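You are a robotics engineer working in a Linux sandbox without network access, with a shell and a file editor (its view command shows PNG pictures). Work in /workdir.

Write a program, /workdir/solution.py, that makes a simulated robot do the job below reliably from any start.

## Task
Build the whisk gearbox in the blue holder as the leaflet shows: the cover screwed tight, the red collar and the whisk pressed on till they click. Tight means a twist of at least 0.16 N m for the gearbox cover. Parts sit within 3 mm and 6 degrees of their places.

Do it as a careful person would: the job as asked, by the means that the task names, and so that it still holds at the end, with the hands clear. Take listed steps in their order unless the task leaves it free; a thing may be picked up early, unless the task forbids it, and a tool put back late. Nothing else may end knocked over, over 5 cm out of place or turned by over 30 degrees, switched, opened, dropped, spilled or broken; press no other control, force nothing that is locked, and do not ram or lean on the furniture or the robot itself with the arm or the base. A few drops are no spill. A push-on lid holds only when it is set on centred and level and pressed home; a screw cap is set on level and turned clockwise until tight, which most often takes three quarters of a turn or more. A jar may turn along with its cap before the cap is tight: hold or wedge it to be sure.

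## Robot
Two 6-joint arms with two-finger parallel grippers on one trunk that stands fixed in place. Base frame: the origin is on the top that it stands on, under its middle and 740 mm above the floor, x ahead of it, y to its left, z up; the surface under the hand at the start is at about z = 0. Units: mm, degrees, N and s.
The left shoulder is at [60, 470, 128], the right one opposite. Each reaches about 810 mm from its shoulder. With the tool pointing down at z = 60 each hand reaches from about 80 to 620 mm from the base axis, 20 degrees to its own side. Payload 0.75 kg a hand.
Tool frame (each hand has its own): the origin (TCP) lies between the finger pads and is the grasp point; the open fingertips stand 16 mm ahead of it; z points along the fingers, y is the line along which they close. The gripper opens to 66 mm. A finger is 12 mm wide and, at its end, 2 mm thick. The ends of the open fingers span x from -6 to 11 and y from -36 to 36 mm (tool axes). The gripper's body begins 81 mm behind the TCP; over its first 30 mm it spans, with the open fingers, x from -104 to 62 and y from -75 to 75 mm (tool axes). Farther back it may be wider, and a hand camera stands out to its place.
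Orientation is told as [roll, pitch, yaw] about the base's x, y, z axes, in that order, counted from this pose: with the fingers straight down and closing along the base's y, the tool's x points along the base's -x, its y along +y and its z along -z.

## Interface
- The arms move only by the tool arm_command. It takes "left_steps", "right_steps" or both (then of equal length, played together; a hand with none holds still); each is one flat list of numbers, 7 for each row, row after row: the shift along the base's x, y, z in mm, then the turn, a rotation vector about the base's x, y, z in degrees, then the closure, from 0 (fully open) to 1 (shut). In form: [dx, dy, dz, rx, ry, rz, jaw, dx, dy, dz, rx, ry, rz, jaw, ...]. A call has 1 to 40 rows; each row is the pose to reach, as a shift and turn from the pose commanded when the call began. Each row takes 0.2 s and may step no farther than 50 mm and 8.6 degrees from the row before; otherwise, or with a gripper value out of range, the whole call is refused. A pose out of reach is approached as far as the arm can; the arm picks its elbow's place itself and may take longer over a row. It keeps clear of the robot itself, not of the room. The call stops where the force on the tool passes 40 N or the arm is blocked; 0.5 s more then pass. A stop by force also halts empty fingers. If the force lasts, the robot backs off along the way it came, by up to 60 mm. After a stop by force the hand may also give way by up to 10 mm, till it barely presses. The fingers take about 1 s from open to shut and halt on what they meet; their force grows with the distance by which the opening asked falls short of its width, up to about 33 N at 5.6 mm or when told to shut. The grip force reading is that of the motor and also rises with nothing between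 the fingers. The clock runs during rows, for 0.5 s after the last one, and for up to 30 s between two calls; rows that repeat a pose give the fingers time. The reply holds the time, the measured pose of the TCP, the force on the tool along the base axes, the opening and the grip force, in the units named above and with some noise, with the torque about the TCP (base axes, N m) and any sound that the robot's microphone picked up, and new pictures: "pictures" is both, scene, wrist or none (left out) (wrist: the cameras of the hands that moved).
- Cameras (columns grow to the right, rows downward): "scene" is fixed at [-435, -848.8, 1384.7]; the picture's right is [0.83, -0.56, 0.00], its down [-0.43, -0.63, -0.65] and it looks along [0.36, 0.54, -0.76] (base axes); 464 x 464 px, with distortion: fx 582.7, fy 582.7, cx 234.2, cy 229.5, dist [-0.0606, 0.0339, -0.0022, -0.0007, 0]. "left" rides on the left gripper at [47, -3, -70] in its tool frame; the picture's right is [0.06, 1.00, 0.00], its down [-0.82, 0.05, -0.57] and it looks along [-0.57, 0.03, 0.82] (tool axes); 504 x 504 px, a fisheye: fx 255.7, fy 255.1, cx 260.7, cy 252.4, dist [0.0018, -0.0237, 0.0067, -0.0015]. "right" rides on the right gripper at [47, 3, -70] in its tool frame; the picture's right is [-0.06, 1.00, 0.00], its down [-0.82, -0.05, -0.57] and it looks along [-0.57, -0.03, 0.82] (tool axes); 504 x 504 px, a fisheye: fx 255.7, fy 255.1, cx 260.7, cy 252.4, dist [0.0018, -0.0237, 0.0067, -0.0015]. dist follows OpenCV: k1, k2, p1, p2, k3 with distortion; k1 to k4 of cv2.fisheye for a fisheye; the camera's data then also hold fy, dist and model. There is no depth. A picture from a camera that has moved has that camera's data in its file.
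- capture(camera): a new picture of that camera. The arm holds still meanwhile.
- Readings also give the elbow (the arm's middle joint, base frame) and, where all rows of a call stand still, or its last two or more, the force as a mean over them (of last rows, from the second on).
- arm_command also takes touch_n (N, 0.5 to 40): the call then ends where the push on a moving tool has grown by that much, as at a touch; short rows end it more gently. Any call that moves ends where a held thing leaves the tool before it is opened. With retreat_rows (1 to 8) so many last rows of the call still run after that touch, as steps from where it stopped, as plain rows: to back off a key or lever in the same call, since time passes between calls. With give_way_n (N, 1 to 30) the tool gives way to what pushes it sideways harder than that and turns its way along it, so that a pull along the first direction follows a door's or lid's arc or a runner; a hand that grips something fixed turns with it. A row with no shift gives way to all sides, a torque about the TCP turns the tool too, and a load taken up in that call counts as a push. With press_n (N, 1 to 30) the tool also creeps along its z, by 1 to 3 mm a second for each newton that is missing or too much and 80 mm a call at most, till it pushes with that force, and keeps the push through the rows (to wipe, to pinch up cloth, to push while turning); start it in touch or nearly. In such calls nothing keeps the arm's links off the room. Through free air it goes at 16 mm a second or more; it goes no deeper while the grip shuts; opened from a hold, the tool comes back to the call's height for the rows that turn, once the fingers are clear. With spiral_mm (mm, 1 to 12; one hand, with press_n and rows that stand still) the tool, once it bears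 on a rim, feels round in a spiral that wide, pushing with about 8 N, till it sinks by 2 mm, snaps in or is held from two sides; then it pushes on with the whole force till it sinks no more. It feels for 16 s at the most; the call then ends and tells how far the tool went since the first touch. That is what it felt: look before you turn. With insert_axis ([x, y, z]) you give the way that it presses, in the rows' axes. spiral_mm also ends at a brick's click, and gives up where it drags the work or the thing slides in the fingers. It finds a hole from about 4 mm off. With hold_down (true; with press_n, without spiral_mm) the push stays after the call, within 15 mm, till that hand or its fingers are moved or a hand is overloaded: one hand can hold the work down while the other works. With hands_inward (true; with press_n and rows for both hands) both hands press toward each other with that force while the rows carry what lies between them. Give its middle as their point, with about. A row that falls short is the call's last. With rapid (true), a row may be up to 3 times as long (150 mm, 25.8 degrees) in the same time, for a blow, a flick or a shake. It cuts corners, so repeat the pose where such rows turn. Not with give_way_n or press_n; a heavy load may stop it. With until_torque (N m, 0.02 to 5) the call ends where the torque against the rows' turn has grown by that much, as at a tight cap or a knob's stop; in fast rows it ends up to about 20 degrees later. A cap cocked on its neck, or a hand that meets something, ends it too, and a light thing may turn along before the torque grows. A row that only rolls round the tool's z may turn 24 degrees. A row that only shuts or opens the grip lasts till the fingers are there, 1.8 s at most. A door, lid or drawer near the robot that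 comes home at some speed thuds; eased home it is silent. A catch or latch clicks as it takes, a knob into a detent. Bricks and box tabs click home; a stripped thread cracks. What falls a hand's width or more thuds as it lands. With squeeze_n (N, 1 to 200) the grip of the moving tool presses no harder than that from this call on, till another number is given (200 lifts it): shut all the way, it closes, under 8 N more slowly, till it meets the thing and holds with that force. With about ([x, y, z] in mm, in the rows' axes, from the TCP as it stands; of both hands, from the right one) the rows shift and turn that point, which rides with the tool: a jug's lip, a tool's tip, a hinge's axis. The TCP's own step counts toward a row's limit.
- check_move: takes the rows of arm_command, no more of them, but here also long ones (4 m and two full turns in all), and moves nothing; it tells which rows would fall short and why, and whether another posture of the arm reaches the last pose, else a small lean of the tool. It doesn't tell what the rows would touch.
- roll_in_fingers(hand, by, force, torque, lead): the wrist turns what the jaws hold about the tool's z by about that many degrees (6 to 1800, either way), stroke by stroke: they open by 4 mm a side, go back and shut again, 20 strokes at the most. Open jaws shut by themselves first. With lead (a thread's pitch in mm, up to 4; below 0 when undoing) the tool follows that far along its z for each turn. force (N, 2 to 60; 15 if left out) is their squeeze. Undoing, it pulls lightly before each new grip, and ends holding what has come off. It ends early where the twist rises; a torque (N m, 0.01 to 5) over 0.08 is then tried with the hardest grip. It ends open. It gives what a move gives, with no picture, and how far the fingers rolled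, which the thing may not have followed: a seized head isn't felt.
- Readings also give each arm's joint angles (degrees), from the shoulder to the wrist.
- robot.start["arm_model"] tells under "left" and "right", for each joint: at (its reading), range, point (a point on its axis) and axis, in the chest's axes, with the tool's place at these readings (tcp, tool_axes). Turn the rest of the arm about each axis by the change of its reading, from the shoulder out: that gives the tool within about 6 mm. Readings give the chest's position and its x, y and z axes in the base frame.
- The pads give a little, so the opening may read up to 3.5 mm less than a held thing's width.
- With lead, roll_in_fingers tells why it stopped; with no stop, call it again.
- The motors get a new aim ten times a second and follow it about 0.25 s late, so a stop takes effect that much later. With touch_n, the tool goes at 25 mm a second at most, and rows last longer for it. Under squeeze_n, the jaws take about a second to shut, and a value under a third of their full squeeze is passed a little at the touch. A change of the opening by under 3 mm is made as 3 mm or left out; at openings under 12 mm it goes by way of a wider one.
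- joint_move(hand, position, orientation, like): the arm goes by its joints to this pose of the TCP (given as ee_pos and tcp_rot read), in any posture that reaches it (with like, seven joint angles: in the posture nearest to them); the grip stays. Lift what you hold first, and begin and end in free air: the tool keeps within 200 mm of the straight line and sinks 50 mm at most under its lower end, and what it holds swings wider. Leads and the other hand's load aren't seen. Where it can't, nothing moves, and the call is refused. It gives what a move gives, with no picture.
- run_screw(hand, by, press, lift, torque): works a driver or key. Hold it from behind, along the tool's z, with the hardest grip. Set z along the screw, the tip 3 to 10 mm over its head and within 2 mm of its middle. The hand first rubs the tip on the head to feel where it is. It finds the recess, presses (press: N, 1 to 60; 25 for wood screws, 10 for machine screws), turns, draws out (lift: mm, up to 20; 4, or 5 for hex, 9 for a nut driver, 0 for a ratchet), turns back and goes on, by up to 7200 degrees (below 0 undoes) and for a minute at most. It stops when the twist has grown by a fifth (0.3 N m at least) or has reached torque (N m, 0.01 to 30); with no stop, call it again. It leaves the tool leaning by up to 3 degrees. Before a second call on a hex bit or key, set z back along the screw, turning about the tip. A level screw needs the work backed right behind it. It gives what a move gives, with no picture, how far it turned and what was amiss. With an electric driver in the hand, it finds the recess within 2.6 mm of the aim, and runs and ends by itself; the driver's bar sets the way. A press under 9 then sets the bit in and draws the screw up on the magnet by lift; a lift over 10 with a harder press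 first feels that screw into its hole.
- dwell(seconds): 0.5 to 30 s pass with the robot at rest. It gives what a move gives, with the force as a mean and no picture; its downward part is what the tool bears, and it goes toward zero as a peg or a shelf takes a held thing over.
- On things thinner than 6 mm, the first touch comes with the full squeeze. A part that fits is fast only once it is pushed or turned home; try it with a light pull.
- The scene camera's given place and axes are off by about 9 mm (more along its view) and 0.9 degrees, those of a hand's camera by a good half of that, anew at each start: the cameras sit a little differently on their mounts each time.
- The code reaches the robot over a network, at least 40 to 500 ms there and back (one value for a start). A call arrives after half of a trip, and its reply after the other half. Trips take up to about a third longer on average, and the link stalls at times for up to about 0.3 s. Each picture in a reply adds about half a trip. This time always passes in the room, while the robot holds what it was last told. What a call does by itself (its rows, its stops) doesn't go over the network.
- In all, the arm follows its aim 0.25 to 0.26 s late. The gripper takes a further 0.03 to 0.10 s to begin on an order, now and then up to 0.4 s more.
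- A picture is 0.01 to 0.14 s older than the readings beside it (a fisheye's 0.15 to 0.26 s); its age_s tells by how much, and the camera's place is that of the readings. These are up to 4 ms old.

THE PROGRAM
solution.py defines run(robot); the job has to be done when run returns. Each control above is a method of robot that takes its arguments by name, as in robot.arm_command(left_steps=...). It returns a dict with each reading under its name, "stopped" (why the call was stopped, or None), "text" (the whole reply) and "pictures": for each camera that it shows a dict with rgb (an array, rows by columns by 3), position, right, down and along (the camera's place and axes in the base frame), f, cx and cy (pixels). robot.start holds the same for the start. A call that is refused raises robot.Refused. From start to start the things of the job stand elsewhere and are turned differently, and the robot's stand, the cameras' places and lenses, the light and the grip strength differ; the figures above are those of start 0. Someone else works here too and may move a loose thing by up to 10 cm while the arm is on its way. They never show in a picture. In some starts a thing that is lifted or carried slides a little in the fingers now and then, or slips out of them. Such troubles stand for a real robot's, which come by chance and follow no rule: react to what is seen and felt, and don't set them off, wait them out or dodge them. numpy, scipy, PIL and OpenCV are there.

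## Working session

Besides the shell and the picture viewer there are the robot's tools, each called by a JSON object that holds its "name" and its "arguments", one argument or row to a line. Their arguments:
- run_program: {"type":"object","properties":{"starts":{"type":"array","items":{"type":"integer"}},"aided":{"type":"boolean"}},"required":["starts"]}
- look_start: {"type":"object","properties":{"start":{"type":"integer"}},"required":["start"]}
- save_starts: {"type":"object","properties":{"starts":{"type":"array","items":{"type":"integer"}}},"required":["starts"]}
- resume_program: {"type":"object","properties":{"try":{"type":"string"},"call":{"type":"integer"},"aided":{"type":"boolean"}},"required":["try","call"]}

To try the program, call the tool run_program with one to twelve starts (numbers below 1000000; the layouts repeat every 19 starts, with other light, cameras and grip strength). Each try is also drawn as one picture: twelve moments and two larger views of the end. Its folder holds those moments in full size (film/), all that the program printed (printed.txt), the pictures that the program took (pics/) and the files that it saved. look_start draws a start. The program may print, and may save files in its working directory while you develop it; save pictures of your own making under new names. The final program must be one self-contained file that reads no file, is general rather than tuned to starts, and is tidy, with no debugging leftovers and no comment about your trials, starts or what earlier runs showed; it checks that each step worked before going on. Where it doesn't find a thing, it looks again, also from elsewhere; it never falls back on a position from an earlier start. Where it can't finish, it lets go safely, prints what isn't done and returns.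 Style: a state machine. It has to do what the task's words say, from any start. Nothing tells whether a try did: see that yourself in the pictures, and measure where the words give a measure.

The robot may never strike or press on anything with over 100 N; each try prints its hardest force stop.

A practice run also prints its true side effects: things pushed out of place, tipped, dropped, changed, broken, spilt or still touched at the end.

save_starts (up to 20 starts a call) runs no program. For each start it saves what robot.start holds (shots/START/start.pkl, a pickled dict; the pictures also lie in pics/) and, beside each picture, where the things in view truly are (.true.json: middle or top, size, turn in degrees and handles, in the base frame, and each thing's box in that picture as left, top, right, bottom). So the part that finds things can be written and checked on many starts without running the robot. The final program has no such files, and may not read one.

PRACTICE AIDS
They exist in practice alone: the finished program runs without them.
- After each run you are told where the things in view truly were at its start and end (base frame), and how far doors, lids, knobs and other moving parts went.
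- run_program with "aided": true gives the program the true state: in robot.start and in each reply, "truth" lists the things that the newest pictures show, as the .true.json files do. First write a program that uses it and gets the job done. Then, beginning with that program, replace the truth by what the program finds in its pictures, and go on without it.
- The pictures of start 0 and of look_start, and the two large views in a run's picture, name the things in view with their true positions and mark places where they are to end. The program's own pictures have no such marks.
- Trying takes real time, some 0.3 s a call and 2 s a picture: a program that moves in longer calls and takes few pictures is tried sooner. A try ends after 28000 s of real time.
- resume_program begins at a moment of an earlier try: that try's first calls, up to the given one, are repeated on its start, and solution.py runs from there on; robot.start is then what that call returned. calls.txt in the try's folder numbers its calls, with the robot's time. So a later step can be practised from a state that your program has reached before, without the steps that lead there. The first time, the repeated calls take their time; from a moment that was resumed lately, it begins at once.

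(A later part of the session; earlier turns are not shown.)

```bash
cd /workdir; cat src/70_build.py
```

```text
# ---------------------------------------------------------------- the state machine

SPINS = np.arange(-180, 180, 15)


def back(tool, distance):
    """The tool's pose drawn back along the fingers."""
    return tool + -distance * tool.R[:, 2]


def crowding(points, obstacles):
    """The cost of coming so near to the obstacles and the bench."""
    room = np.r_[clearances(points, obstacles), points[:, 2].min()]
    return (60 / (room + 0.5) ** 2).sum() if room.min() > -0.3 else np.inf


class Build:
    """Each state does one thing, checks it and returns the next state, or raises Trouble."""

    def __init__(self, robot):
        self.robot, self.bench = robot, Bench()
        self.arms = [Arm(robot, side, self.bench) for side in ('left', 'right')]
        self.arm = self.thing = self.held = None
        self.troubles = 0

    def run(self):
        state = self.survey
        while state:
            try:
                state = state()
            except Trouble as trouble:
                state = self.recover(trouble)

    @property
    def part(self):
        return STEPS[len(self.bench.built)][0]

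    @property
    def carrier(self):
        """What the present part goes onto."""
        return next((thing for thing in self.bench.built if thing.part is CARRIERS.get(self.part)), self.bench.holder)

    def target(self, height):
        """The pose of the present part at this height over its place."""
        pin, frame = STEPS[len(self.bench.built)][1], self.carrier.pose
        return Pose(frame.p if pin is None else frame(Holder.PINS[pin]), frame.R).at_height(height)

    def take_turn(self, arm):
        """Makes this the working arm and sends the other home."""
        self.arm = arm
        for other in self.arms:
            if other is not arm and length(other.tool.p - other.home.p) > 60:
                self.go_home(other)

    def go_home(self, arm):
        if not arm.travel(arm.home, self.bench.obstacles()):
            raise Trouble('an arm finds no way home')

    def go_to_best(self, options, obstacles, **travel):
        """Goes to the cheapest of the options (cost, arm, goal, onward poses, ...) that can be reached."""
        for option in sorted((option for option in options if option[0] < np.inf), key=lambda option: option[0])[:40]:
            _, arm, goal, onward, *_ = option
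            self.take_turn(arm)
            if arm.travel(goal, obstacles, onward, look=True, **travel):
                return option
        raise Trouble('no arm can get there')

    def view_of(self, place, distance, arms, twist=0.0):
        """Looks at the place from above and between the fingers."""
        obstacles, outline, options = self.bench.obstacles(), hand_outline(FULL_OPENING), []
        for arm in arms:
            sight = arm.eye.in_tool().p + distance * unit(Z - 0.4 * X)
            for axes, lean in ((tool_axes(yaw, -lean), lean) for yaw in SPINS[::2] for lean in (0, 15, 30)):
                pose = Pose(place - axes @ sight, axes)
                cost = arm.awkwardness(pose, 0, twist * arm.sign) + (lean / 15) ** 2
                options.append((cost + crowding(pose(outline) - 15 * Z, obstacles), arm, pose, []))
        return self.go_to_best(options, obstacles)[1].look(afresh=True)

    # -------------------------------------------------------- finding

    def survey(self):
        """Looks over the bench, finds the fixtures and the parts, and calibrates both arms at the holder."""
        bench, views = self.bench, [arm.look(afresh=True) for arm in self.arms]
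        for x, pitch in ((330, 0), (200, 20)):
            for arm in self.arms:
                if arm.travel(Pose([x, 220 * arm.sign, 230], tool_axes(0, pitch)), bench.robot, look=True):
                    views.append(arm.look(afresh=True))
        if not bench.holder.known:
            raise Trouble('the holder is not in sight')
        self.sight(views)
        for arm in self.arms:
            for distance, twist in ((250, -30), (165, 40)):
                views.append(self.view_of(bench.holder.pose([0, 0, 30]), distance, [arm], twist))
        self.sight(views)
        return self.approach

    def sight(self, views):
        for view in views:
            view.eye.place(view)
        self.bench.find_leaflet(views)
        self.bench.find([part for part, _ in STEPS[len(self.bench.built):]], views)

    def locate(self, view, span):
        """Measures where the loose thing is, and tells whether it shows there."""
        shape, thing = self.part.shape, self.thing
        if self.part is not WHISK:
            pose = shape.locate(view, thing.pose, (span, span, 0.1))[0]
        elif is_upright(thing.pose):
            pose = shape.locate(view, thing.pose, (span / 2, span / 2, 0.5))[0]
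        else:
            pose = shape.climb([view], thing.pose, self.bench.heights, span / 4)
            frame = Pose(pose(self.part.grip * Z), np.roll(pose.R, 1, 1)[:, [0, 2, 1]] * [1, 1, -1])
            pose, self.fit = shape.locate(view, pose, (18, 2, 1, 0.01, 1, 2), frame)
        if self.part is DECK:
            pose = spun(pose, pin_heading(view, pose, 60))
        self.presence = shape.presence(view, pose)
        if self.presence < 0.25:
            return False
        thing.pose = pose
        return True

    # -------------------------------------------------------- taking

    def placings(self, arm, held, spins):
        """The cost of each way of setting the part home, held like this and turned by each of the spins."""
        part, obstacles = self.part, self.bench.obstacles(self.thing)
        outline, rise = hand_outline(part.width + 8), part.meet + 18 - part.release
        poses = [spun(self.target(part.release), spin) @ held.inverse() for spin in spins]
        return np.array([arm.awkwardness(pose, rise) + crowding(pose(outline), obstacles) for pose in poses])

    def grasps(self, thing):
        """The ways to take the thing so that it can be set home, as options to go to."""
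        part, obstacles, options = self.part, self.bench.obstacles(thing), []
        outline = hand_outline(min(part.width + 18, FULL_OPENING))
        for arm in self.arms:
            for lean, lean_cost in part.leans.items():
                held = part.held(lean)
                placings = self.placings(arm, held, SPINS[::8] + 60 if part is DECK else SPINS)
                if placings.min() == np.inf:
                    continue
                for spin in SPINS:
                    grasp = spun(thing.pose, spin) @ held.inverse()
                    cost = crowding(grasp(outline), obstacles) + (grasp.R[2, 1] / 0.1) ** 2
                    if cost < np.inf:
                        cost += arm.awkwardness(grasp, 50) + lean_cost
                        cost += self.placings(arm, spun(held, -spin), [0, 120, 240]).min() if part is DECK else placings.min()
                        hover = back(grasp, 45 if part is WHISK else max(28, part.shape.height - part.grip + 12))
                        options.append((cost, arm, hover, [grasp], thing, spun(held, -spin)))
        return options

    def approach(self):
        """Takes a hand over the next part and looks whether it is still there."""
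        things = [thing for thing in self.bench.loose if thing.part is self.part]
        if not things:
            return self.search
        self.thing = min(things, key=lambda thing: length(thing.pose.p - self.bench.holder.pose.p))
        for arm in self.arms:
            arm.asked_opening = min(self.part.width + 18, FULL_OPENING)
        self.held = self.go_to_best(self.grasps(self.thing), self.bench.obstacles())[-1]
        return self.grasp if self.locate(self.arm.look(), 12) else self.search

    def grasp(self):
        """Goes down round the part, shuts the fingers and measures how the part sits in them."""
        arm, part = self.arm, self.part
        arm.move(back(self.thing.pose @ self.held.inverse(), 12), 5, look=True)
        turned = self.thing.pose @ self.held.inverse()
        if not self.locate(arm.look(), 4):
            return self.search
        if is_upright(self.thing.pose):
            self.held = Pose(self.held.p, turned.R.T @ self.thing.pose.R)
        arm.settle(self.thing.pose @ self.held.inverse(), (1.5, 2.5, 1.2))
        arm.set_opening(0, look=True)
        if not -3.5 < arm.opening - part.width < 2:
            raise Trouble(f'the fingers shut to {arm.opening:.0f} mm')
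        self.held = arm.tool.inverse() @ self.thing.pose
        self.bench.loose.remove(self.thing)
        arm.load = part.shape.hull(self.held)
        self.measure_hold(arm.look(), 0.1)
        return self.carry

    def measure_hold(self, view, slack):
        """Measures where the part sits in the hand."""
        arm, shape = self.arm, self.part.shape
        if arm.opening < self.part.width - 4:
            raise Trouble('the part has left the fingers')
        axis = unit(self.held.R[:, 2] * [1, 0, 1])
        held = Pose(self.held.p * [1, 0, 1], turn_onto(self.held.R[:, 2], axis) @ self.held.R)
        if self.part is WHISK:
            axes, spans = np.array([axis, Y, np.cross(axis, Y)]).T, (8, 0.2, 1, 0.01, 10 * slack, 1)
        else:
            axes, spans = np.array([np.cross(Y, axis), Y, axis]).T, (4, 0.2, slack)
        pose, self.fit = shape.locate(view, arm.tool @ held, spans, arm.tool @ Pose(FINGERTIP - self.part.depth * Z, axes))
        if self.part is DECK:
            pose = spun(pose, pin_heading(view, pose, 15))
        self.held = arm.tool.inverse() @ pose
        arm.load = shape.hull(self.held)

    # -------------------------------------------------------- setting

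    def hand_at(self, height):
        return spun(self.target(height), self.spin) @ self.held.inverse()

    def miss(self):
        """How far the part's foot is from where it first meets the build."""
        return (self.arm.tool @ self.held).p - self.target(self.part.meet).p

    def carry(self):
        """Takes the part over its place."""
        spins, options = [0, 120, 240] if self.part is DECK else SPINS, []
        for self.spin, cost in zip(spins, self.placings(self.arm, self.held, spins)):
            options.append((cost, self.arm, self.hand_at(self.part.meet + 18), [self.hand_at(self.part.release)], self.spin))
        self.spin = self.go_to_best(options, self.bench.obstacles())[-1]
        self.landings = 0
        return self.aim

    def aim(self):
        """Comes down in ever shorter steps, correcting at each."""
        view = self.arm.look()
        self.measure_hold(view, 0.3)
        if self.carrier is not self.bench.holder:
            self.bench.measure_built(self.carrier, view.without(view.tool(self.arm.load)), 2.5 if self.part is WHISK else 1.5)
        for count in range(10):
            aside, above = length(self.miss()[:2]), self.miss()[2]
            if above < 5.5 and aside < 0.7 + 0.05 * count:
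                return self.land
            above = max(0.45 * above, min(3.5, above - 0.6)) if above > 2 else 7
            self.arm.move(self.hand_at(self.part.meet + above), 3, look=count == 0)
            if count == 0:
                self.measure_hold(self.arm.look(), 0.3)
            if self.miss()[2] > above + 4:
                break
        return self.lift_again

    def land(self):
        """Lowers the part, and tells by the height it gets to whether it went on."""
        arm, part = self.arm, self.part
        lowest = part.release - (3 if part.release == part.seat else 0.5)
        for height in dict.fromkeys([max(lowest, part.meet - (7 if part is WHISK else 10)), lowest]):
            arm.move(self.hand_at(height), 2, look=True, contact=True)
            arm.look()
            foot = part.meet + self.miss()[2]
            if foot > min(part.meet - 2.5, max(height + 3, part.release) + 2.5) and not (part in (COLLAR, WHISK) and foot < part.meet - 2.5):
                return self.lift_again
            if length(self.miss()[:2]) > 3:
                return self.lift_again
        return self.press_whisk if part is WHISK else self.release

    def lift_again(self):
        self.landings += 1
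        if self.landings > 5:
            raise Trouble('the part does not go on')
        self.arm.move(self.hand_at(self.part.meet + 14), 4, look=True)
        return self.aim

    def press_whisk(self):
        self.press(self.hand_at(WHISK.seat))
        return self.release

    def release(self):
        """Lets go, draws back and looks whether the part is in its place."""
        arm, part = self.arm, self.part
        self.let_go(part.width + (5 if part is PINION else 9), 45 if part is WHISK else max(30, part.shape.height - part.grip + 15))
        self.bench.add_built(part, self.target(part.seat))
        if part is not WHISK:
            self.presence = self.bench.measure_built(self.bench.built[-1], arm.look(), 3)
        return self.next_step

    def let_go(self, opening, distance):
        arm = self.arm
        arm.move(arm.tool)
        arm.set_opening(opening)
        if arm.opening < arm.asked_opening - 3:
            raise Trouble('the fingers do not open')
        arm.load = None
        arm.move(back(arm.tool, distance), 5, look=True)

    def next_step(self):
        built = self.bench.built
        if built and not getattr(built[-1], 'fast', True):
            return {COVER: self.reach_cover, COLLAR: self.reach_collar, WHISK: self.finish}[built[-1].part]
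        return self.approach if len(built) < len(STEPS) else self.finish

    # -------------------------------------------------------- fastening

    def reach_cover(self):
        """Takes a hand round the cover where it can turn it the farthest in one stroke."""
        cover, options = self.bench.built[-1], []
        obstacles, outline = self.bench.obstacles(*self.bench.built), hand_outline(FULL_OPENING)
        axis = Pose(self.bench.holder.pose.p).at_height(COVER.seat - 3)
        for arm in self.arms:
            arm.asked_opening = FULL_OPENING
            for lean, lean_cost in COVER.leans.items():
                poses = 2 * [spun(axis, spin) @ COVER.held(lean).inverse() for spin in range(360, 0, -5)]
                costs = np.tile([arm.awkwardness(pose, 50) + crowding(pose(outline), obstacles) for pose in poses[:72]], 2)
                cost, first, count = min((costs[first:first + count].mean() + 200 / count, first, count)
                                         for first in range(72) for count in range(8, 39, 3))
                options.append((cost + lean_cost, arm, back(poses[first], 50), poses[first:first + count]))
        self.stroke = self.go_to_best(options, self.bench.obstacles())[-1]
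        self.arm.look()
        self.arm.move(self.stroke[0], 5)
        self.turned = self.stalls = 0
        return self.screw

    def screw(self):
        """Turns the cover by one stroke; it is tight once the twist has stopped two strokes running."""
        arm, cover = self.arm, self.bench.built[-1]
        arm.settle(self.stroke[0], (1.5, 1.5, 2.5))
        arm.set_opening(0, squeeze_n=self.SQUEEZE)
        if abs(arm.opening - COVER.width) > 3:
            raise Trouble('the fingers miss the cover')
        arm.follow(self.stroke[1:], contact=True, push=3, until_torque=self.TWIST)
        reached = np.argmin([length(pose.gap(arm.tool)[3:]) for pose in self.stroke])
        self.turned += 5 * reached
        self.stalls = (self.stalls * (reached < 4) + 1) * bool(arm.reply['stopped'])
        self.report()
        if self.stalls == 2:
            self.let_go(FULL_OPENING, 50)
            cover.fast, cover.local = True, Pose([0, 0, COVER.seat - 6])
            return self.next_step
        if self.turned > 2000:
            raise Trouble('the cover does not get tight')
        arm.set_opening(FULL_OPENING, squeeze_n=200)
        arm.follow(self.stroke[reached::-1])
        return self.screw

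    SQUEEZE, TWIST = 20, 0.3

    def report(self):
        pass

    def reach_collar(self):
        """Takes the fingertips over the collar."""
        collar, options = self.bench.built[-1], []
        obstacles, outline = self.bench.obstacles(*self.bench.built), hand_outline(17)
        for arm in self.arms:
            arm.asked_opening = 17
            for lean, lean_cost in COLLAR.leans.items():
                tips = Pose(FINGER_OUTLINE[1] * [1, 0, 1] if lean > 0 else FINGER_OUTLINE[2] * [1, 0, 1] if lean < -10 else FINGERTIP, tool_axes(0, -lean).T)
                for spin in SPINS:
                    pose = spun(collar.pose + COLLAR.shape.height * Z, spin) @ tips.inverse()
                    cost = arm.awkwardness(pose, 20) + crowding(pose(outline), obstacles) + lean_cost + (arm is not self.arm)
                    options.append((cost, arm, pose + 12 * Z, [pose], tips))
        self.pressing = self.go_to_best(options, self.bench.obstacles())[3][0]
        self.arm.look()
        return self.press_collar

    def press_collar(self):
        self.arm.settle(self.pressing + 4 * Z, (1, 1, 2))
        self.bench.built[-1].fast = self.press(self.pressing + -2 * Z)
        self.arm.move(self.pressing + 30 * Z, 5, look=True)
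        self.arm.look()
        self.bench.built[-1].fast = True
        self.bench.built[-1].local.p[2] = COLLAR.seat - 1
        return self.next_step

    def press(self, goal):
        """Pushes towards the goal, harder each time, and tells whether it clicked."""
        arm = self.arm
        for push in range(12, 50, 6):
            arm.follow([goal] * 9, look=True, contact=True, push=push)
            self.report()
            if 'snap' in arm.reply['text'] or arm.reading('force')[2] > 33:
                break
        return 'snap' in arm.reply['text']

    def search(self):
        raise Trouble('not found')

    def recover(self, trouble):
        print('trouble:', trouble)

    def finish(self):
        for arm in self.arms:
            self.go_home(arm)


def run(robot):
    Build(robot).run()
```

```bash
cd /workdir; cat src/10_geometry.py src/20_camera.py
```

```text
"""Builds the whisk gearbox in the blue holder, in the order of the leaflet.

The arms' readings are some millimetres and degrees off, so every picture of a hand camera is
also used to calibrate that arm against the fingers, the holder and the trays. Lengths are in
mm and angles in degrees.
"""
import copy

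import cv2
import numpy as np

RAD = np.pi / 180
X, Y, Z = np.eye(3)


def turn(vector):
    """The rotation matrix of a rotation vector."""
    return cv2.Rodrigues(np.asarray(vector, float) * RAD)[0]


def turn_vector(matrix):
    return cv2.Rodrigues(np.ascontiguousarray(matrix))[0].ravel() / RAD


def tool_axes(yaw, pitch=0.0, roll=0.0):
    """The tool's axes for an orientation as the robot tells it."""
    return turn(yaw * Z) @ turn(pitch * Y) @ turn(roll * X) @ np.diag([-1.0, 1.0, -1.0])


def unit(vector):
    return vector / (np.linalg.norm(vector, axis=-1, keepdims=True) + 1e-12)


def length(vector):
    return np.linalg.norm(vector, axis=-1)


def dot(a, b):
    return (a * b).sum(-1)


def wrap(angle, period=360.0):
    return (angle + period / 2) % period - period / 2


def heading(vector):
    return np.arctan2(vector[..., 1], vector[..., 0]) / RAD


def towards(angle):
    """The level unit vector of a heading."""
    angle = np.asarray(angle, float) * RAD
    return np.stack([np.cos(angle), np.sin(angle), 0 * angle], -1)


def turn_onto(a, b):
    """The least rotation that takes unit vector a to unit vector b."""
    axis = np.cross(a, b)
    return turn(unit(axis) * np.arctan2(length(axis), a @ b) / RAD)


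class Pose:
    """A place p with axes R; calling it carries points from its own frame to the outer one."""

    def __init__(self, p, axes=None):
        self.p = np.array(p, float)
        self.R = np.eye(3) if axes is None else axes

    def __call__(self, points):
        return np.asarray(points, float) @ self.R.T + self.p

    def __matmul__(self, other):
        return Pose(self(other.p), self.R @ other.R)

    def __add__(self, shift):
        return Pose(self.p + shift, self.R)

    def inverse(self):
        return Pose(-self.R.T @ self.p, self.R.T)

    def gap(self, other):
        """Shift and rotation vector from this pose to the other."""
        return np.r_[other.p - self.p, turn_vector(other.R @ self.R.T)]

    def moved(self, gap):
        return Pose(self.p + gap[:3], turn(gap[3:]) @ self.R)

    def at_height(self, z):
        return Pose([self.p[0], self.p[1], z], self.R)


def spun(pose, angle):
    """The pose turned about its own z."""
    return Pose(pose.p, pose.R @ turn(angle * Z))


class Chain:
    """Kinematics of one arm."""

    JOINTS = [0, 1, 3, 4, 5, 6]

    def __init__(self, start, side):
        model = start['arm_model'][side]
        chest = Pose(start['chest position'], np.array(start['chest axes']).T)
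        self.zero = np.array(model['at'])[self.JOINTS]
        self.limits = np.array(model['range'])[self.JOINTS]
        self.points = chest(np.array(model['point'])[self.JOINTS])
        self.axes = unit(np.array(model['axis'])[self.JOINTS] @ chest.R.T)
        self.tool = chest @ Pose(model['tcp'], turn(turn_vector(np.array(model['tool_axes']).T)))
        self.shoulder = self.points[1]

    def links(self, joints):
        """The tool's pose, and a point on each joint's axis with that axis."""
        rotation, shift, points, axes = np.eye(3), np.zeros(3), [], []
        for point, axis, angle in zip(self.points, self.axes, joints - self.zero):
            points.append(rotation @ point + shift)
            axes.append(rotation @ axis)
            rotation = rotation @ turn(axis * angle)
            shift = points[-1] - rotation @ point
        return Pose(shift, rotation) @ self.tool, np.array(points), np.array(axes)

    def forward(self, joints):
        return self.links(joints)[0]

    def solve(self, goal, seed):
        """The joint angles nearest to the seed that reach the goal, or None."""
        joints = np.array(seed, float)
        for _ in range(20):
            pose, points, axes = self.links(joints)
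            error = pose.gap(goal)
            if np.abs(error).max() < 0.01:
                return joints
            slope = np.vstack([np.cross(axes, pose.p - points).T * RAD, axes.T])
            step = np.linalg.solve(slope.T @ slope + 1e-4 * np.eye(6), slope.T @ error)
            joints += step * min(1.0, 25 / np.abs(step[:5]).max())
        return None

    def reach(self, goal):
        """The joint angles for the goal with the elbow and the forearm's upper side up, or None."""
        seed = self.zero.copy()
        seed[0] += self.axes[0][2] * wrap(heading(goal.p - self.shoulder) - heading(self.tool.p - self.shoulder))
        joints = self.solve(goal, seed)
        if joints is None:
            return None
        if abs(wrap(joints[3])) > 90:
            joints[3:] = joints[3] + 180, -joints[4], joints[5] + 180
        joints = wrap(joints)
        return joints if (joints > self.limits[:, 0] + 6).all() and (joints < self.limits[:, 1] - 6).all() else None

    def sweep(self, first, last, pace):
        """Poses on the way by the joints from first to last, about pace mm apart."""
        coarse = [self.forward(joints) for joints in np.linspace(first, last, 7)]
        gaps = np.array([a.gap(b) for a, b in zip(coarse, coarse[1:])])
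        count = int(np.ceil(6 * max(length(gaps[:, :3]).max() / pace, length(gaps[:, 3:]).max() / 6.5, 1 / 6)))
        return [self.forward(joints) for joints in np.linspace(first, last, count + 1)[1:]]


class Obstacle:
    """An upright box with rounded edges that stands on the bench; it may lean along its x."""

    def __init__(self, pose, top, half=(0.0, 0.0), radius=0.0, lean=0.0):
        self.frame, self.top, self.half, self.radius, self.lean = pose.inverse(), top, np.array(half), radius, lean

    def distances(self, points):
        local = self.frame(points)
        local[..., 0] -= self.lean * points[..., 2]
        aside = length(np.maximum(np.abs(local[..., :2]) - self.half, 0)) - self.radius
        return np.maximum(aside, points[..., 2] - self.top)


def clearances(points, obstacles):
    """How far the points stay from each obstacle."""
    return np.array([obstacle.distances(points).min() for obstacle in obstacles])
# ---------------------------------------------------------------- pictures and edges

BRIGHT = np.array([1.0, 1.0, 1.0]) / 3
RED = np.array([1.0, -0.5, -0.5])
GREEN = np.array([-0.5, 1.0, -0.5])
BLUE = np.array([-0.5, -0.5, 1.0])
ANY = np.zeros(3)
BENCH = np.array([112.5, 150.0, 131.5])

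# Corners of a finger's outline in the tool frame, y counted from half the opening.
FINGER_OUTLINE = np.array([[14.79, 15.85, -15], [9.21, 0.16, 16], [-1.02, -0.04, 15.23], [-21.27, 5.72, -40]])
FINGER_ROOT = np.array([[-29, 7, -62], [-29, 70, -62], [30, 70, -55], [21, 33, -45]])


class Edges:
    """Points on edges, each with its tangent and the colour by which its left side stands out."""

    def __init__(self, points, tangents, colour):
        self.points, self.tangents = points, tangents
        self.colour = np.broadcast_to(colour, points.shape)

    @staticmethod
    def circle(radius, z, colour, count=48, centre=(0.0, 0.0)):
        angles = (np.arange(count) + 0.5) * 360 / count
        return Edges(radius * towards(angles) + [centre[0], centre[1], z], towards(angles + 90), colour)

    @staticmethod
    def line(start, end, colour, count, trim=0.0):
        start, end = np.array(start, float), np.array(end, float)
        along = unit(end - start)
        steps = np.linspace(trim, length(end - start) - trim, count)
        return Edges(start + steps[:, None] * along, np.tile(along, (count, 1)), colour)

    @staticmethod
    def rectangle(half_x, half_y, z, colour, count, trim):
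        corners = np.array([[1, -1, 1], [1, 1, 1], [-1, 1, 1], [-1, -1, 1]]) * [half_x, half_y, z]
        return Edges.join(*(Edges.line(corners[k - 1], corners[k], colour, count, trim) for k in range(4)))

    @staticmethod
    def join(*many):
        return Edges(*(np.vstack([getattr(e, name) for e in many]) for name in ('points', 'tangents', 'colour')))

    def __getitem__(self, chosen):
        return Edges(self.points[chosen], self.tangents[chosen], self.colour[chosen])

    def __len__(self):
        return len(self.points)

    def placed(self, pose):
        return Edges(pose(self.points), self.tangents @ pose.R.T, self.colour)

    def wall_seen(self, eye):
        """The sine of the angle under which the wall below each edge point is seen; below 0 it is hidden."""
        return dot(np.cross(self.tangents, Z), unit(eye - self.points))


def behind_cylinder(points, eye, centre, radius, top):
    """Which points an upright cylinder hides from the eye."""
    way = eye - points
    flat, offset = way[:, :2], points[:, :2] - centre[:2]
    limit = np.clip((top - points[:, 2]) / np.maximum(way[:, 2], 1e-6), 0, 1)
    nearest = np.clip(-dot(offset, flat) / (dot(flat, flat) + 1e-9), 0, limit)
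    return (length(offset + flat * nearest[:, None]) < radius) & (limit > 0)


def tint(rgb):
    """Colour without its brightness: each channel's logarithm less their mean."""
    logarithm = np.log(rgb.astype(np.float32) + 8)
    return logarithm - logarithm.mean(-1, keepdims=True)


def greenness(rgb):
    """1 on the bare bench, falling to 0 on anything that is not green."""
    shade, bench = tint(rgb), tint(BENCH)
    return np.clip(((shade[..., 1:2] - shade[..., ::2]) / (bench[1] - bench[::2])).min(-1), 0, 1)


def white_balance(rgb):
    """The gains that give the bench in a picture its standard colour."""
    colours = cv2.blur(rgb, (5, 5)).reshape(-1, 3).astype(np.float32)
    bench = colours[(greenness(colours) > 0.2) & (colours[:, 1] > 70) & (colours[:, 1] > 1.1 * colours[:, 0])]
    return BENCH / np.median(bench, 0) if len(bench) > 5000 else np.ones(3)


class View:
    """One picture of a hand camera, with the camera's pose as far as it is known."""

    def __init__(self, picture, pose, gains):
        self.pose = pose
        self.rgb = (picture['rgb'] * gains).astype(np.float32)
        self.rgb *= white_balance(self.rgb)[1]
        self.smooth = cv2.GaussianBlur(self.rgb, (0, 0), 0.6)
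        self.focal = np.array([picture['f'], picture['fy']])
        self.centre = np.array([picture['cx'], picture['cy']])
        self.lens = np.r_[picture['dist'][::-1], 1.0]
        rows, columns = np.mgrid[:self.rgb.shape[0], :self.rgb.shape[1]]
        inside = np.hypot(columns - self.centre[0], rows - self.centre[1]) < 1.07 * self.focal[0]
        inside &= rows < self.centre[1] + 0.72 * self.focal[1]
        self.clear = cv2.erode(inside.astype(np.uint8), np.ones((5, 5)), borderValue=0)

    def project(self, points):
        local = (points - self.pose.p) @ self.pose.R
        radius = length(local[..., :2]) + 1e-9
        angle = np.minimum(np.arctan2(radius, local[..., 2]), 1.4)
        scale = angle * np.polyval(self.lens, angle ** 2) / radius
        return local[..., :2] * scale[..., None] * self.focal + self.centre

    def rays(self, pixels):
        offset = (np.asarray(pixels, float) - self.centre) / self.focal
        angle = radius = length(offset) + 1e-9
        for _ in range(8):
            angle = radius / np.polyval(self.lens, angle ** 2)
        local = np.concatenate([offset * (np.sin(angle) / radius)[..., None], np.cos(angle)[..., None]], -1)
        return local @ self.pose.R.T

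    def showing(self, image):
        """This view with another image in place of its picture."""
        other = copy.copy(self)
        other.smooth = image.astype(np.float32)
        return other

    def blurred(self, blur):
        return self.showing(cv2.GaussianBlur(self.rgb, (0, 0), blur))

    def without(self, *hulls):
        """This view with what these hulls hide left out."""
        other = copy.copy(self)
        other.clear = self.clear.copy()
        for hull in hulls:
            other.cover(hull, 2)
        return other

    def cover(self, points, margin=4):
        """Marks the hull of these points as blocking the view."""
        hull = cv2.convexHull(np.round(self.project(points)).astype(np.int32))
        cv2.fillConvexPoly(self.clear, hull, 0)
        cv2.polylines(self.clear, [hull], True, 0, 2 * margin)

    def is_clear(self, pixels):
        index = np.clip(np.round(pixels).astype(int), 0, np.array(self.clear.shape[::-1]) - 1)
        return self.clear[index[..., 1], index[..., 0]] > 0

    def colours(self, pixels):
        return cv2.remap(self.smooth, pixels.astype(np.float32), None, cv2.INTER_LINEAR, borderMode=cv2.BORDER_REPLICATE)

    def crossing(self, edges):
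        """Each edge point's pixel, the way across its edge there, and how fast it goes that way as it moves."""
        pixels = self.project(edges.points)
        across = unit(self.project(edges.points + 0.05 * edges.tangents) - pixels)[:, ::-1] * [-1, 1]
        slope = np.stack([dot(self.project(edges.points + 0.05 * axis) - pixels, across) for axis in (X, Y, Z)], 1)
        return pixels, across, slope / 0.05

    def match(self, edges, reach, least=8.0):
        """Seeks each edge point across its edge, up to reach pixels away.

        Gives the distance to what was found in pixels, the slope as from crossing, and which points were found.
        """
        pixels, across, slope = self.crossing(edges)
        along = across[:, ::-1] * [1, -1]
        steps = np.arange(-reach - 1.5, reach + 1.51, 0.5)
        track = pixels[:, None] + steps[:, None] * across[:, None]
        profile = sum(self.colours(track + side * along[:, None]) for side in (-1, 0, 1)) / 3
        change, steps = profile[:, :-4] - profile[:, 4:], steps[2:-2]
        strength = np.where(edges.colour.any(1)[:, None], dot(change, edges.colour[:, None]), length(change) / 1.7)
        peaks = (strength[:, 1:-1] >= strength[:, :-2]) & (strength[:, 1:-1] > strength[:, 2:])
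        score = np.where(peaks, strength[:, 1:-1] * np.exp(-0.5 * (steps[1:-1] / reach) ** 2), 0)
        best = score.argmax(1) + 1
        before, peak, after = (strength[np.arange(len(best)), best + k] for k in (-1, 0, 1))
        distance = steps[best] + 0.25 * (before - after) / np.minimum(before - 2 * peak + after, -1e-6)
        found = (score.max(1) > 0) & (peak > least)
        return np.where(found, distance, 0.0), slope, found

    def contrast(self, edges, offsets):
        """How well the edges show when shifted by each of the offsets, from -1 to 1."""
        along = 1.5 * self.crossing(edges)[1][:, ::-1] * [1, -1]
        across, pixels = along[:, ::-1] * [-1, 1], self.project(edges.points + offsets[:, None])
        change, drift = (self.colours(pixels - way) - self.colours(pixels + way) for way in (across, along))
        strength = np.where(edges.colour.any(1), dot(change, edges.colour), length(change) - 1.5 * length(drift))
        clear = self.is_clear(pixels)
        return (np.tanh(strength / 25) * clear).sum(1) / np.maximum(clear.sum(1), len(edges) / 2)

    def visible(self, edges):
        return edges[self.is_clear(self.project(edges.points))]


def edge_weights(distance, found, reach):
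    """Weights of edge matches: wary while the search is wide, and deaf to outliers."""
    noise = max(0.5, reach / 4)
    return found / noise ** 2 / (1 + (distance / noise) ** 2)
```

```bash
cd /workdir; cat src/30_calibration.py src/40_arm.py
```

```text
# ---------------------------------------------------------------- fixtures and calibration

class Fixture:
    """A thing that stays in its place and whose edges show where a camera is.

    looks: how it looks from above, as boxes (kind of colour, half x, half y), each painted over the last.
    """

    def __init__(self, belief, name, half, top, colour, looks):
        self.belief, self.name, self.half, self.top, self.looks = belief, name, np.array(half), top, looks
        self.rim = Edges.rectangle(*half, top, colour, 20, 7)
        self.slot = belief.allot([100.0, 100.0, 100.0])
        self.known = False

    @property
    def pose(self):
        x, y, yaw = self.belief.mean[self.slot]
        return Pose([x, y, 0], turn(yaw * Z))

    def put(self, pose):
        self.belief.reset(self.slot, [*pose.p[:2], heading(pose.R[:, 0])], [40.0, 40.0, 10.0])
        self.known = True

    def covers(self, points, margin=0.0):
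        return self.known & (np.abs(self.pose.inverse()(points)[..., :2]) < self.half + margin).all(-1)


class Box(Fixture):
    """A tray, or the block for the whisk; floor is the height at which things lie on it."""

    def __init__(self, belief, name, half, top, floor, colour, looks):
        super().__init__(belief, name, half, top, colour, looks)
        self.floor, self.colour = floor, colour

    def coarse(self, view):
        """The view in which to seek the edges from afar: only what stands out from the bench shows."""
        return view.showing(-60 * greenness(view.smooth)[..., None] * self.colour / (self.colour @ self.colour))

    def edges(self, eye):
        rim = self.rim.placed(self.pose)
        return rim[(rim.wall_seen(eye) < 0) & (length(rim.points - eye) < 460)]

    def obstacles(self):
        if self.floor == self.top:
            return [Obstacle(self.pose, self.top, self.half)]
        return [Obstacle(self.pose + self.pose.R[:, axis] * side * (self.half[axis] - 3), self.top,
                         np.where(np.arange(2) == axis, 4, self.half)) for axis in (0, 1) for side in (1, -1)]


class Holder(Fixture):
    """The blue block on its plate, with the gear base; built holds the radius and top of what stands on that."""

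    PLATE, PLATE_TOP = np.array([37.5, 61.45]), 6.0
    DRUM_RADIUS, DRUM_TOP = 25.65, 36.0
    PINS = 12.6 * towards([0, 120, 240])
    SCREWS = np.array([[x, y, 6.0] for x in (-27, 27) for y in (-54, 54)])

    def __init__(self, belief):
        looks = [('bare', 66, 52), (None, 50, 70), ('blue', 33, 41), (None, 32, 32), ('dark', 15, 15)]
        super().__init__(belief, 'holder', (38.1, 45.95), 20.0, BLUE, looks)
        self.floor = self.top
        plate = Edges.rectangle(*self.PLATE, self.PLATE_TOP, RED + BRIGHT, 16, 3)
        self.plate = plate[np.abs(plate.points[:, 1]) > self.half[1] + 3]
        drum = Edges.circle(self.DRUM_RADIUS, self.DRUM_TOP, -BLUE - BRIGHT)
        self.drum = drum[np.abs(wrap(heading(drum.points), 120)) > 22]
        self.built = []

    def obstacles(self):
        return [Obstacle(self.pose, self.top, self.half), Obstacle(self.pose, self.PLATE_TOP, self.PLATE),
                Obstacle(self.pose, 27, radius=30), Obstacle(self.pose, self.DRUM_TOP, radius=self.DRUM_RADIUS),
                *(Obstacle(Pose(self.pose(pin)), 46, radius=2) for pin in self.PINS)]

    def coarse(self, view):
        """The view in which to seek the edges from afar: light and shade are taken out."""
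        return view.showing(100 * tint(view.smooth))

    def edges(self, eye):
        eye = self.pose.inverse()(eye)
        plate = self.plate[self.plate.wall_seen(eye) < 0.15]
        past_block = plate.points + (eye - plate.points) * (self.top - self.PLATE_TOP) / (eye[2] - self.PLATE_TOP)
        plate = plate[np.abs(past_block[:, 1]) > self.half[1] + 2]
        edges = Edges.join(self.rim[self.rim.wall_seen(eye) < 0.01], plate)
        edges = edges[~behind_cylinder(edges.points, eye, np.zeros(3), 30.5, 27.0)]
        edges = edges[~behind_cylinder(edges.points, eye, np.zeros(3), self.DRUM_RADIUS + 1.5, self.DRUM_TOP + 3)]
        edges = Edges.join(edges, self.drum[self.drum.wall_seen(eye) < -0.15])
        for radius, top in self.built:
            edges = edges[~behind_cylinder(edges.points, eye, np.zeros(3), radius + 1.5, top)]
        return edges.placed(self.pose)


class Belief:
    """A Gaussian estimate of the arms' errors, the cameras' mounts and the fixtures' places."""

    def __init__(self):
        self.mean, self.spread = np.zeros(0), np.zeros((0, 0))

    def allot(self, deviations):
        slot = slice(len(self.mean), len(self.mean) + len(deviations))
        self.mean = np.pad(self.mean, (0, len(deviations)))
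        self.spread = np.pad(self.spread, (0, len(deviations)))
        self.reset(slot, 0.0, deviations)
        return slot

    def reset(self, slot, mean, deviations):
        self.fade(slot, 0.0, deviations)
        self.mean[slot] = mean

    def saved(self):
        return self.mean.copy(), self.spread.copy()

    def restore(self, saved):
        self.mean, self.spread = saved[0].copy(), saved[1].copy()

    def loosen(self, slot, deviations):
        self.spread[slot, slot] += np.diag(np.square(deviations))

    def fade(self, slot, kept, deviations):
        """Lets these values drift back towards zero, keeping a share of what was known."""
        self.mean[slot] *= kept
        self.spread[slot, :] *= kept
        self.spread[:, slot] *= kept
        self.spread[slot, slot] += np.diag(np.square(deviations)) * (1 - kept ** 2)

    def update(self, measure, reaches):
        """Takes in one picture; measure(reach) gives slopes, distances and weights at the present mean."""
        start, knowledge = self.mean.copy(), np.linalg.inv(self.spread)
        for reach in reaches:
            slope, distance, weight = measure(reach)
            total = knowledge + slope.T @ (slope * weight[:, None])
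            self.mean += np.linalg.solve(total, slope.T @ (weight * distance) - knowledge @ (self.mean - start))
        self.spread = np.linalg.inv(total)


class Eye:
    """An arm's hand camera, and what its pictures have told about that arm's errors."""

    WANDER = np.array([0.08, 0.2, 0.2, 0.25, 0.25, 0.2])

    def __init__(self, belief, chain, picture, tool):
        self.belief, self.chain = belief, chain
        self.offset = belief.allot([2.5] * 6)
        self.wander = belief.allot(self.WANDER)
        self.mount = belief.allot([6.0] * 3 + [0.5] * 3)
        axes = np.array([picture['right'], picture['down'], picture['along']]).T
        self.told_mount = tool.inverse() @ Pose(picture['position'], turn(turn_vector(axes)))
        self.gains = white_balance(picture['rgb'])
        self.last_joints = np.zeros(6)

    def memory(self, joints):
        """The share of the error seen in the last picture that still holds at these joint angles."""
        return np.exp(-length(joints - self.last_joints) / 60)

    def bias(self, joints):
        """True joint angles less read ones."""
        return self.belief.mean[self.offset] + self.memory(joints) * self.belief.mean[self.wander]

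    def in_tool(self):
        return self.told_mount.moved(self.belief.mean[self.mount])

    def fit_fingers(self, picture, opening):
        """Finds the camera's place on the hand from the outline of the empty fingers."""
        view, outline = View(picture, self.in_tool(), self.gains), []
        for side in (1, -1):
            corners = ((FINGER_OUTLINE + opening / 2 * Y) * [1, side, 1])
            for start, end, count in zip(corners, corners[1:], (14, 5, 20)):
                ends = (start, end)[::side]
                outline.append(Edges.line(*ends, -BRIGHT, count, 0.1 * length(end - start)))
        outline = Edges.join(*outline)

        def measure(reach):
            view.pose = self.in_tool()
            distance, slope, found = view.match(outline, reach, 15)
            slopes = np.zeros((len(outline), len(self.belief.mean)))
            slopes[:, self.mount] = -np.hstack([slope, np.cross(outline.points - view.pose.p, slope) * RAD])
            return slopes, distance, edge_weights(distance, found, reach)

        self.belief.update(measure, (25, 20, 15, 10, 6, 4, 3, 2, 2))

    def place(self, view):
        """Gives the view the pose that is now believed."""
        view.tool = self.chain.forward(view.joints + self.bias(view.joints))
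        view.pose = view.tool @ self.in_tool()

    def view(self, picture, joints, opening):
        view = View(picture, self.in_tool(), self.gains)
        finger = np.vstack([FINGER_OUTLINE, FINGER_ROOT]) + opening / 2 * Y
        finger = np.linspace(finger, np.roll(finger, 1, 0), 5).reshape(-1, 3)
        for side in (1, -1):
            view.cover(finger * [1, side, 1])
        view.eye, view.joints, view.matched = self, joints, {}
        self.place(view)
        return view

    def learn(self, view, fixtures, hints, load):
        """Fits the fixtures in a view, leaving out those that do not fit.

        hints: roughly the pixels of some fixtures' rims; load: points in the tool frame that hide them.
        """
        self.belief.fade(self.wander, 0.95 * self.memory(view.joints), self.WANDER)
        self.last_joints = view.joints
        fixtures, before, free = list(fixtures), self.belief.saved(), view.clear.copy()
        if load is not None:
            view.cover(view.tool(load))
        coarse = {fixture: fixture.coarse(view) for fixture in fixtures}

        def measure(reach):
            tool, points, axes = self.chain.links(view.joints + self.bias(view.joints))
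            view.pose = tool @ self.in_tool()
            by_joint = np.vstack([np.cross(axes, view.pose.p - points).T * RAD, axes.T])
            rows, view.matched = [(np.zeros((0, len(self.belief.mean))), np.zeros(0), np.zeros(0))], {}
            for fixture in fixtures:
                edges = view.visible(fixture.edges(view.pose.p))
                if reach > 15 and fixture in hints:
                    edges = fixture.rim.placed(fixture.pose)
                    pixels, across, slope = view.crossing(edges)
                    distance, found = dot(hints[fixture] - pixels, across), np.ones(len(edges), bool)
                elif reach <= 15 and len(edges) >= 12:
                    coarse[fixture].pose = view.pose
                    distance, slope, found = (coarse[fixture] if reach > 3 else view).match(edges, reach)
                else:
                    continue
                by_camera = -np.hstack([slope, np.cross(edges.points - view.pose.p, slope) * RAD])
                slopes = np.zeros((len(edges), len(self.belief.mean)))
                slopes[:, self.offset] = slopes[:, self.wander] = by_camera @ by_joint
                slopes[:, self.mount] = by_camera @ np.kron(np.eye(2), tool.R)
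                slopes[:, fixture.slot] = np.c_[slope[:, :2], np.cross(edges.points - fixture.pose.p, slope)[:, 2] * RAD]
                rows.append((slopes, distance, edge_weights(distance, found, reach)))
                view.matched[fixture] = (found & (np.abs(distance) < 1)).mean(), len(edges)
            return tuple(np.concatenate(column) for column in zip(*rows))

        while True:
            self.belief.update(measure, (40, 30, 20, 15, 10, 6, 4, 3, 2, 2)[0 if hints else 4:])
            worst = min(view.matched, key=view.matched.get, default=None)
            if worst is None or view.matched[worst][0] > 0.6:
                break
            fixtures.remove(worst)
            self.belief.restore(before)
        view.clear = free
        self.place(view)
# ---------------------------------------------------------------- arms

FINGERTIP = np.array([4.1, 0.0, 15.6])
FULL_OPENING = 66.0


class Trouble(Exception):
    """A step did not work out; it may be tried again."""


def hand_outline(opening):
    """Points on the fingers, the gripper's body and the wrist, in the tool frame."""
    z = np.r_[np.arange(16, -20, -4), np.arange(-24, -81, -8)]
    levels = [-81, -45, -15, 0, 16]
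    back, front, thickness = (np.interp(z, levels, sizes) for sizes in
                              ([-30, -23, -12.5, -7, -1], [30, 21, 15, 12, 9.3], [42, 33, 16, 9, 2.5]))
    fingers = [np.stack([x, side * (opening / 2 + y), z], 1) for side in (1, -1)
               for x in (back, (back + front) / 2, front) for y in (0 * z, thickness)]
    body = np.stack(np.meshgrid(np.linspace(-104, 62, 9), np.linspace(-75, 75, 8), [-81, -125]), -1).reshape(-1, 3)
    camera = [[x, y, -60] for x in (42, 66) for y in (-20, 0, 20)]
    return np.vstack([*fingers, body, camera, *(Edges.circle(50, z, ANY, 10).points for z in (-160, -200, -240))])


class Arm:
    """Moves one hand to true poses, allowing for the arm's errors and its joints' friction."""

    MOST_ROWS, MOST_INWARD_SWING, CRUISE = 40, 75.0, 85.0
    DEGREES_PER_NM = np.array([0.15, 0.15, 0.15, 0.3, 0.2, 0.5])

    def __init__(self, robot, side, bench):
        self.robot, self.side, self.bench = robot, side, bench
        self.chain = Chain(robot.start, side)
        self.sign = np.sign(self.chain.shoulder[1])
        self.home = Pose([240, 300 * self.sign, 200], tool_axes(-20 * self.sign))
        self.asked_opening = FULL_OPENING
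        self.load = None
        self.read(robot.start)
        self.aims = self.idle_aims()
        self.eye = Eye(bench.belief, self.chain, self.picture, self.chain.forward(self.joints))
        self.eye.fit_fingers(self.picture, self.opening)

    def read(self, reply):
        self.reply, self.picture = reply, (reply.get('pictures') or {}).get(self.side)
        told = Pose(self.reading('ee_pos'), tool_axes(*self.reading('tcp_rot')[::-1]))
        rounded = self.reading('joint angles')[Chain.JOINTS]
        exact = self.chain.solve(told, rounded)
        self.joints = exact if exact is not None and np.abs(exact - rounded).max() < 0.5 else rounded
        self.opening = float(self.reading('opening'))

    def reading(self, name):
        return np.array(self.reply[f'{self.side}_{name}'], float)

    @property
    def true_joints(self):
        return self.joints + self.eye.bias(self.joints)

    @property
    def tool(self):
        return self.chain.forward(self.true_joints)

    def give(self, pose):
        """How far each joint's aim lies from it to bear the weight, and how far it must lead to overcome friction."""
        reach = length((pose.p - self.chain.shoulder)[:2])
        return (np.array([0, -0.0019 * reach, 0, 0, 0, 0]),
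                np.array([0.12, max(0.25, 0.0026 * reach - 0.4), 0.37, 0.16, 0.22, 0.14]))

    def idle_aims(self):
        return self.joints + self.give(self.chain.forward(self.joints))[0]

    def line(self, goal, pace, start=None):
        """Poses along the straight way to the goal, at most pace mm apart."""
        start = start or self.tool
        gap = start.gap(goal)
        count = int(np.ceil(max(length(gap[:3]) / pace, length(gap[3:]) / 5, 1)))
        return [start.moved(gap * k / count) for k in range(1, count + 1)]

    def bend(self, joints):
        """How far each joint's aim must lead for the fingertips to push down with one newton."""
        tool, points, axes = self.chain.links(joints)
        return self.DEGREES_PER_NM * dot(axes, np.cross(tool(FINGERTIP) - points, -Z)) / 1000

    def rows(self, poses, push=0.0):
        """The rows that take the tool through these poses, with the joints' aims and their readings in the last.

        push: the downward force that builds up on the way.
        """
        joints, true, origin, rows = self.joints, self.true_joints, self.chain.forward(self.aims), []
        lead = self.aims - joints - self.give(origin)[0]
        for pose, force in zip(poses, np.minimum(np.linspace(0, 1.4 * push, len(poses)), push)):
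            true = self.chain.solve(pose, true)
            if true is None:
                raise Trouble('a place is out of reach')
            following = true - self.eye.bias(true - self.eye.bias(joints))
            sag, play = self.give(pose)
            sag = sag + force * self.bend(true)
            lead = np.clip(np.clip(lead, -play, play) + 12 * (following - joints), -play, play)
            joints = following
            rows.append([*origin.gap(self.chain.forward(joints + sag + lead)), 1 - self.asked_opening / FULL_OPENING])
        return np.array(rows), joints + sag + lead, joints

    def steps(self, rows):
        return {f'{self.side}_steps': [float(value) for value in np.ravel(rows)]}

    def follow(self, poses, look=False, rest=1, contact=False, push=0.0, **options):
        """Plays the poses, one a row; with contact, the hand may end pressed against something."""
        while len(poses) + rest + look > self.MOST_ROWS:
            self.follow(poses[:28], rest=0, **options)
            poses = poses[28:]
        rows, aims, expected = self.rows(poses + poses[-1:] * (rest + look), push)
        self.read(self.robot.arm_command(**self.steps(rows), pictures='wrist' if look else 'none', **options))
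        error = self.joints - expected
        self.aims = aims if contact else aims + 0.4 * error / max(1.0, np.abs(error).max())
        if self.reply['stopped']:
            self.aims = self.idle_aims()
            if 'until_torque' not in options or 'torque' not in self.reply['stopped']:
                raise Trouble(self.reply['stopped'])

    def move(self, goal, pace=30.0, **options):
        self.follow(self.line(goal, pace), **options)

    def settle(self, goal, tolerance, pace=4.0):
        """Moves to the goal and corrects till it is within the tolerance along the tool's axes."""
        for _ in range(6):
            self.move(goal, pace)
            if (np.abs((goal.p - self.tool.p) @ goal.R) < tolerance).all():
                return

    def stand(self, rows=3, look=False, **options):
        """A call whose rows stand still."""
        row = [0, 0, 0, 0, 0, 0, 1 - self.asked_opening / FULL_OPENING]
        self.read(self.robot.arm_command(**self.steps([row] * rows), pictures='wrist' if look else 'none', **options))

    def set_opening(self, opening, **options):
        """Works the fingers while the hand stands still."""
        self.asked_opening = min(opening, FULL_OPENING)
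        self.stand(**options)

    def look(self, afresh=False):
        """The hand camera's view from where the arm stands; afresh, the fixtures are sought all over it."""
        picture, self.picture = self.picture or self.robot.capture(camera=self.side)['pictures'][self.side], None
        view = self.eye.view(picture, self.joints, self.opening)
        self.bench.learn(view, afresh, self.load)
        return view

    def awkwardness(self, pose, rise=0.0, twist=0.0):
        """How ill the pose, and one as much higher as rise, suit the arm; twist is the wrist's roll wished for."""
        joints = self.chain.reach(pose + rise * Z)
        if joints is None or joints[2] < 18 or (rise and self.chain.reach(pose) is None):
            return np.inf
        swing = joints[0] - self.eye.bias(joints)[0] - self.MOST_INWARD_SWING
        if swing > 0:
            return np.inf
        return (max(0.0, 45 - joints[2]) / 10) ** 2 + max(0.0, swing + 2) ** 2 + ((joints[5] - twist) / 70) ** 2

    def route(self, goal, obstacles):
        """Poses that go up, across as low as is safe, and down to the goal."""
        start, best, least = self.tool, None, np.inf
        outline = hand_outline(max(self.opening, self.asked_opening))
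        outline = outline if self.load is None else np.vstack([outline, self.load])
        for detour in ([], [self.home]):
            for height in np.arange(min(start.p[2], goal.p[2]), 300, 15):
                up, *others = (pose.at_height(max(height, pose.p[2])) for pose in (start, *detour, goal))
                joints = [self.chain.solve(up, self.true_joints)] + [self.chain.reach(pose) for pose in others]
                if any(angles is None for angles in joints) or height / 2 > least:
                    break
                across = [pose for ends in zip(joints, joints[1:]) for pose in self.chain.sweep(*ends, 30)]
                points = np.array([pose(outline) for pose in [up] + across])
                room = clearances(points, obstacles)
                low = max(0.0, self.CRUISE - points[..., 2].min(1).max()) * (length((goal.p - start.p)[:2]) > 60)
                cost = np.square(np.maximum(0, 25 - room)).sum() + height / 2 + 2 * low + 100 * len(detour)
                if room.min() > 2 and cost < least:
                    best, least = self.line(up, 15) + across + self.line(goal, 15, across[-1]), cost
        return best

    def can_follow(self, poses):
        """Whether the robot expects to get through these poses."""
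        rows = self.rows(poses)[0]
        rows = rows[::-(len(rows) // self.MOST_ROWS + 1)][::-1]
        return 'fall short' not in self.robot.check_move(**self.steps(rows))['text']

    def travel(self, goal, obstacles, onward=(), **options):
        """Goes to the goal if there is a way there and on through the onward poses; tells whether it did."""
        poses = self.route(goal, obstacles)
        if poses is None or not self.can_follow(poses + list(onward)):
            return False
        self.follow(poses, **options)
        return True
```

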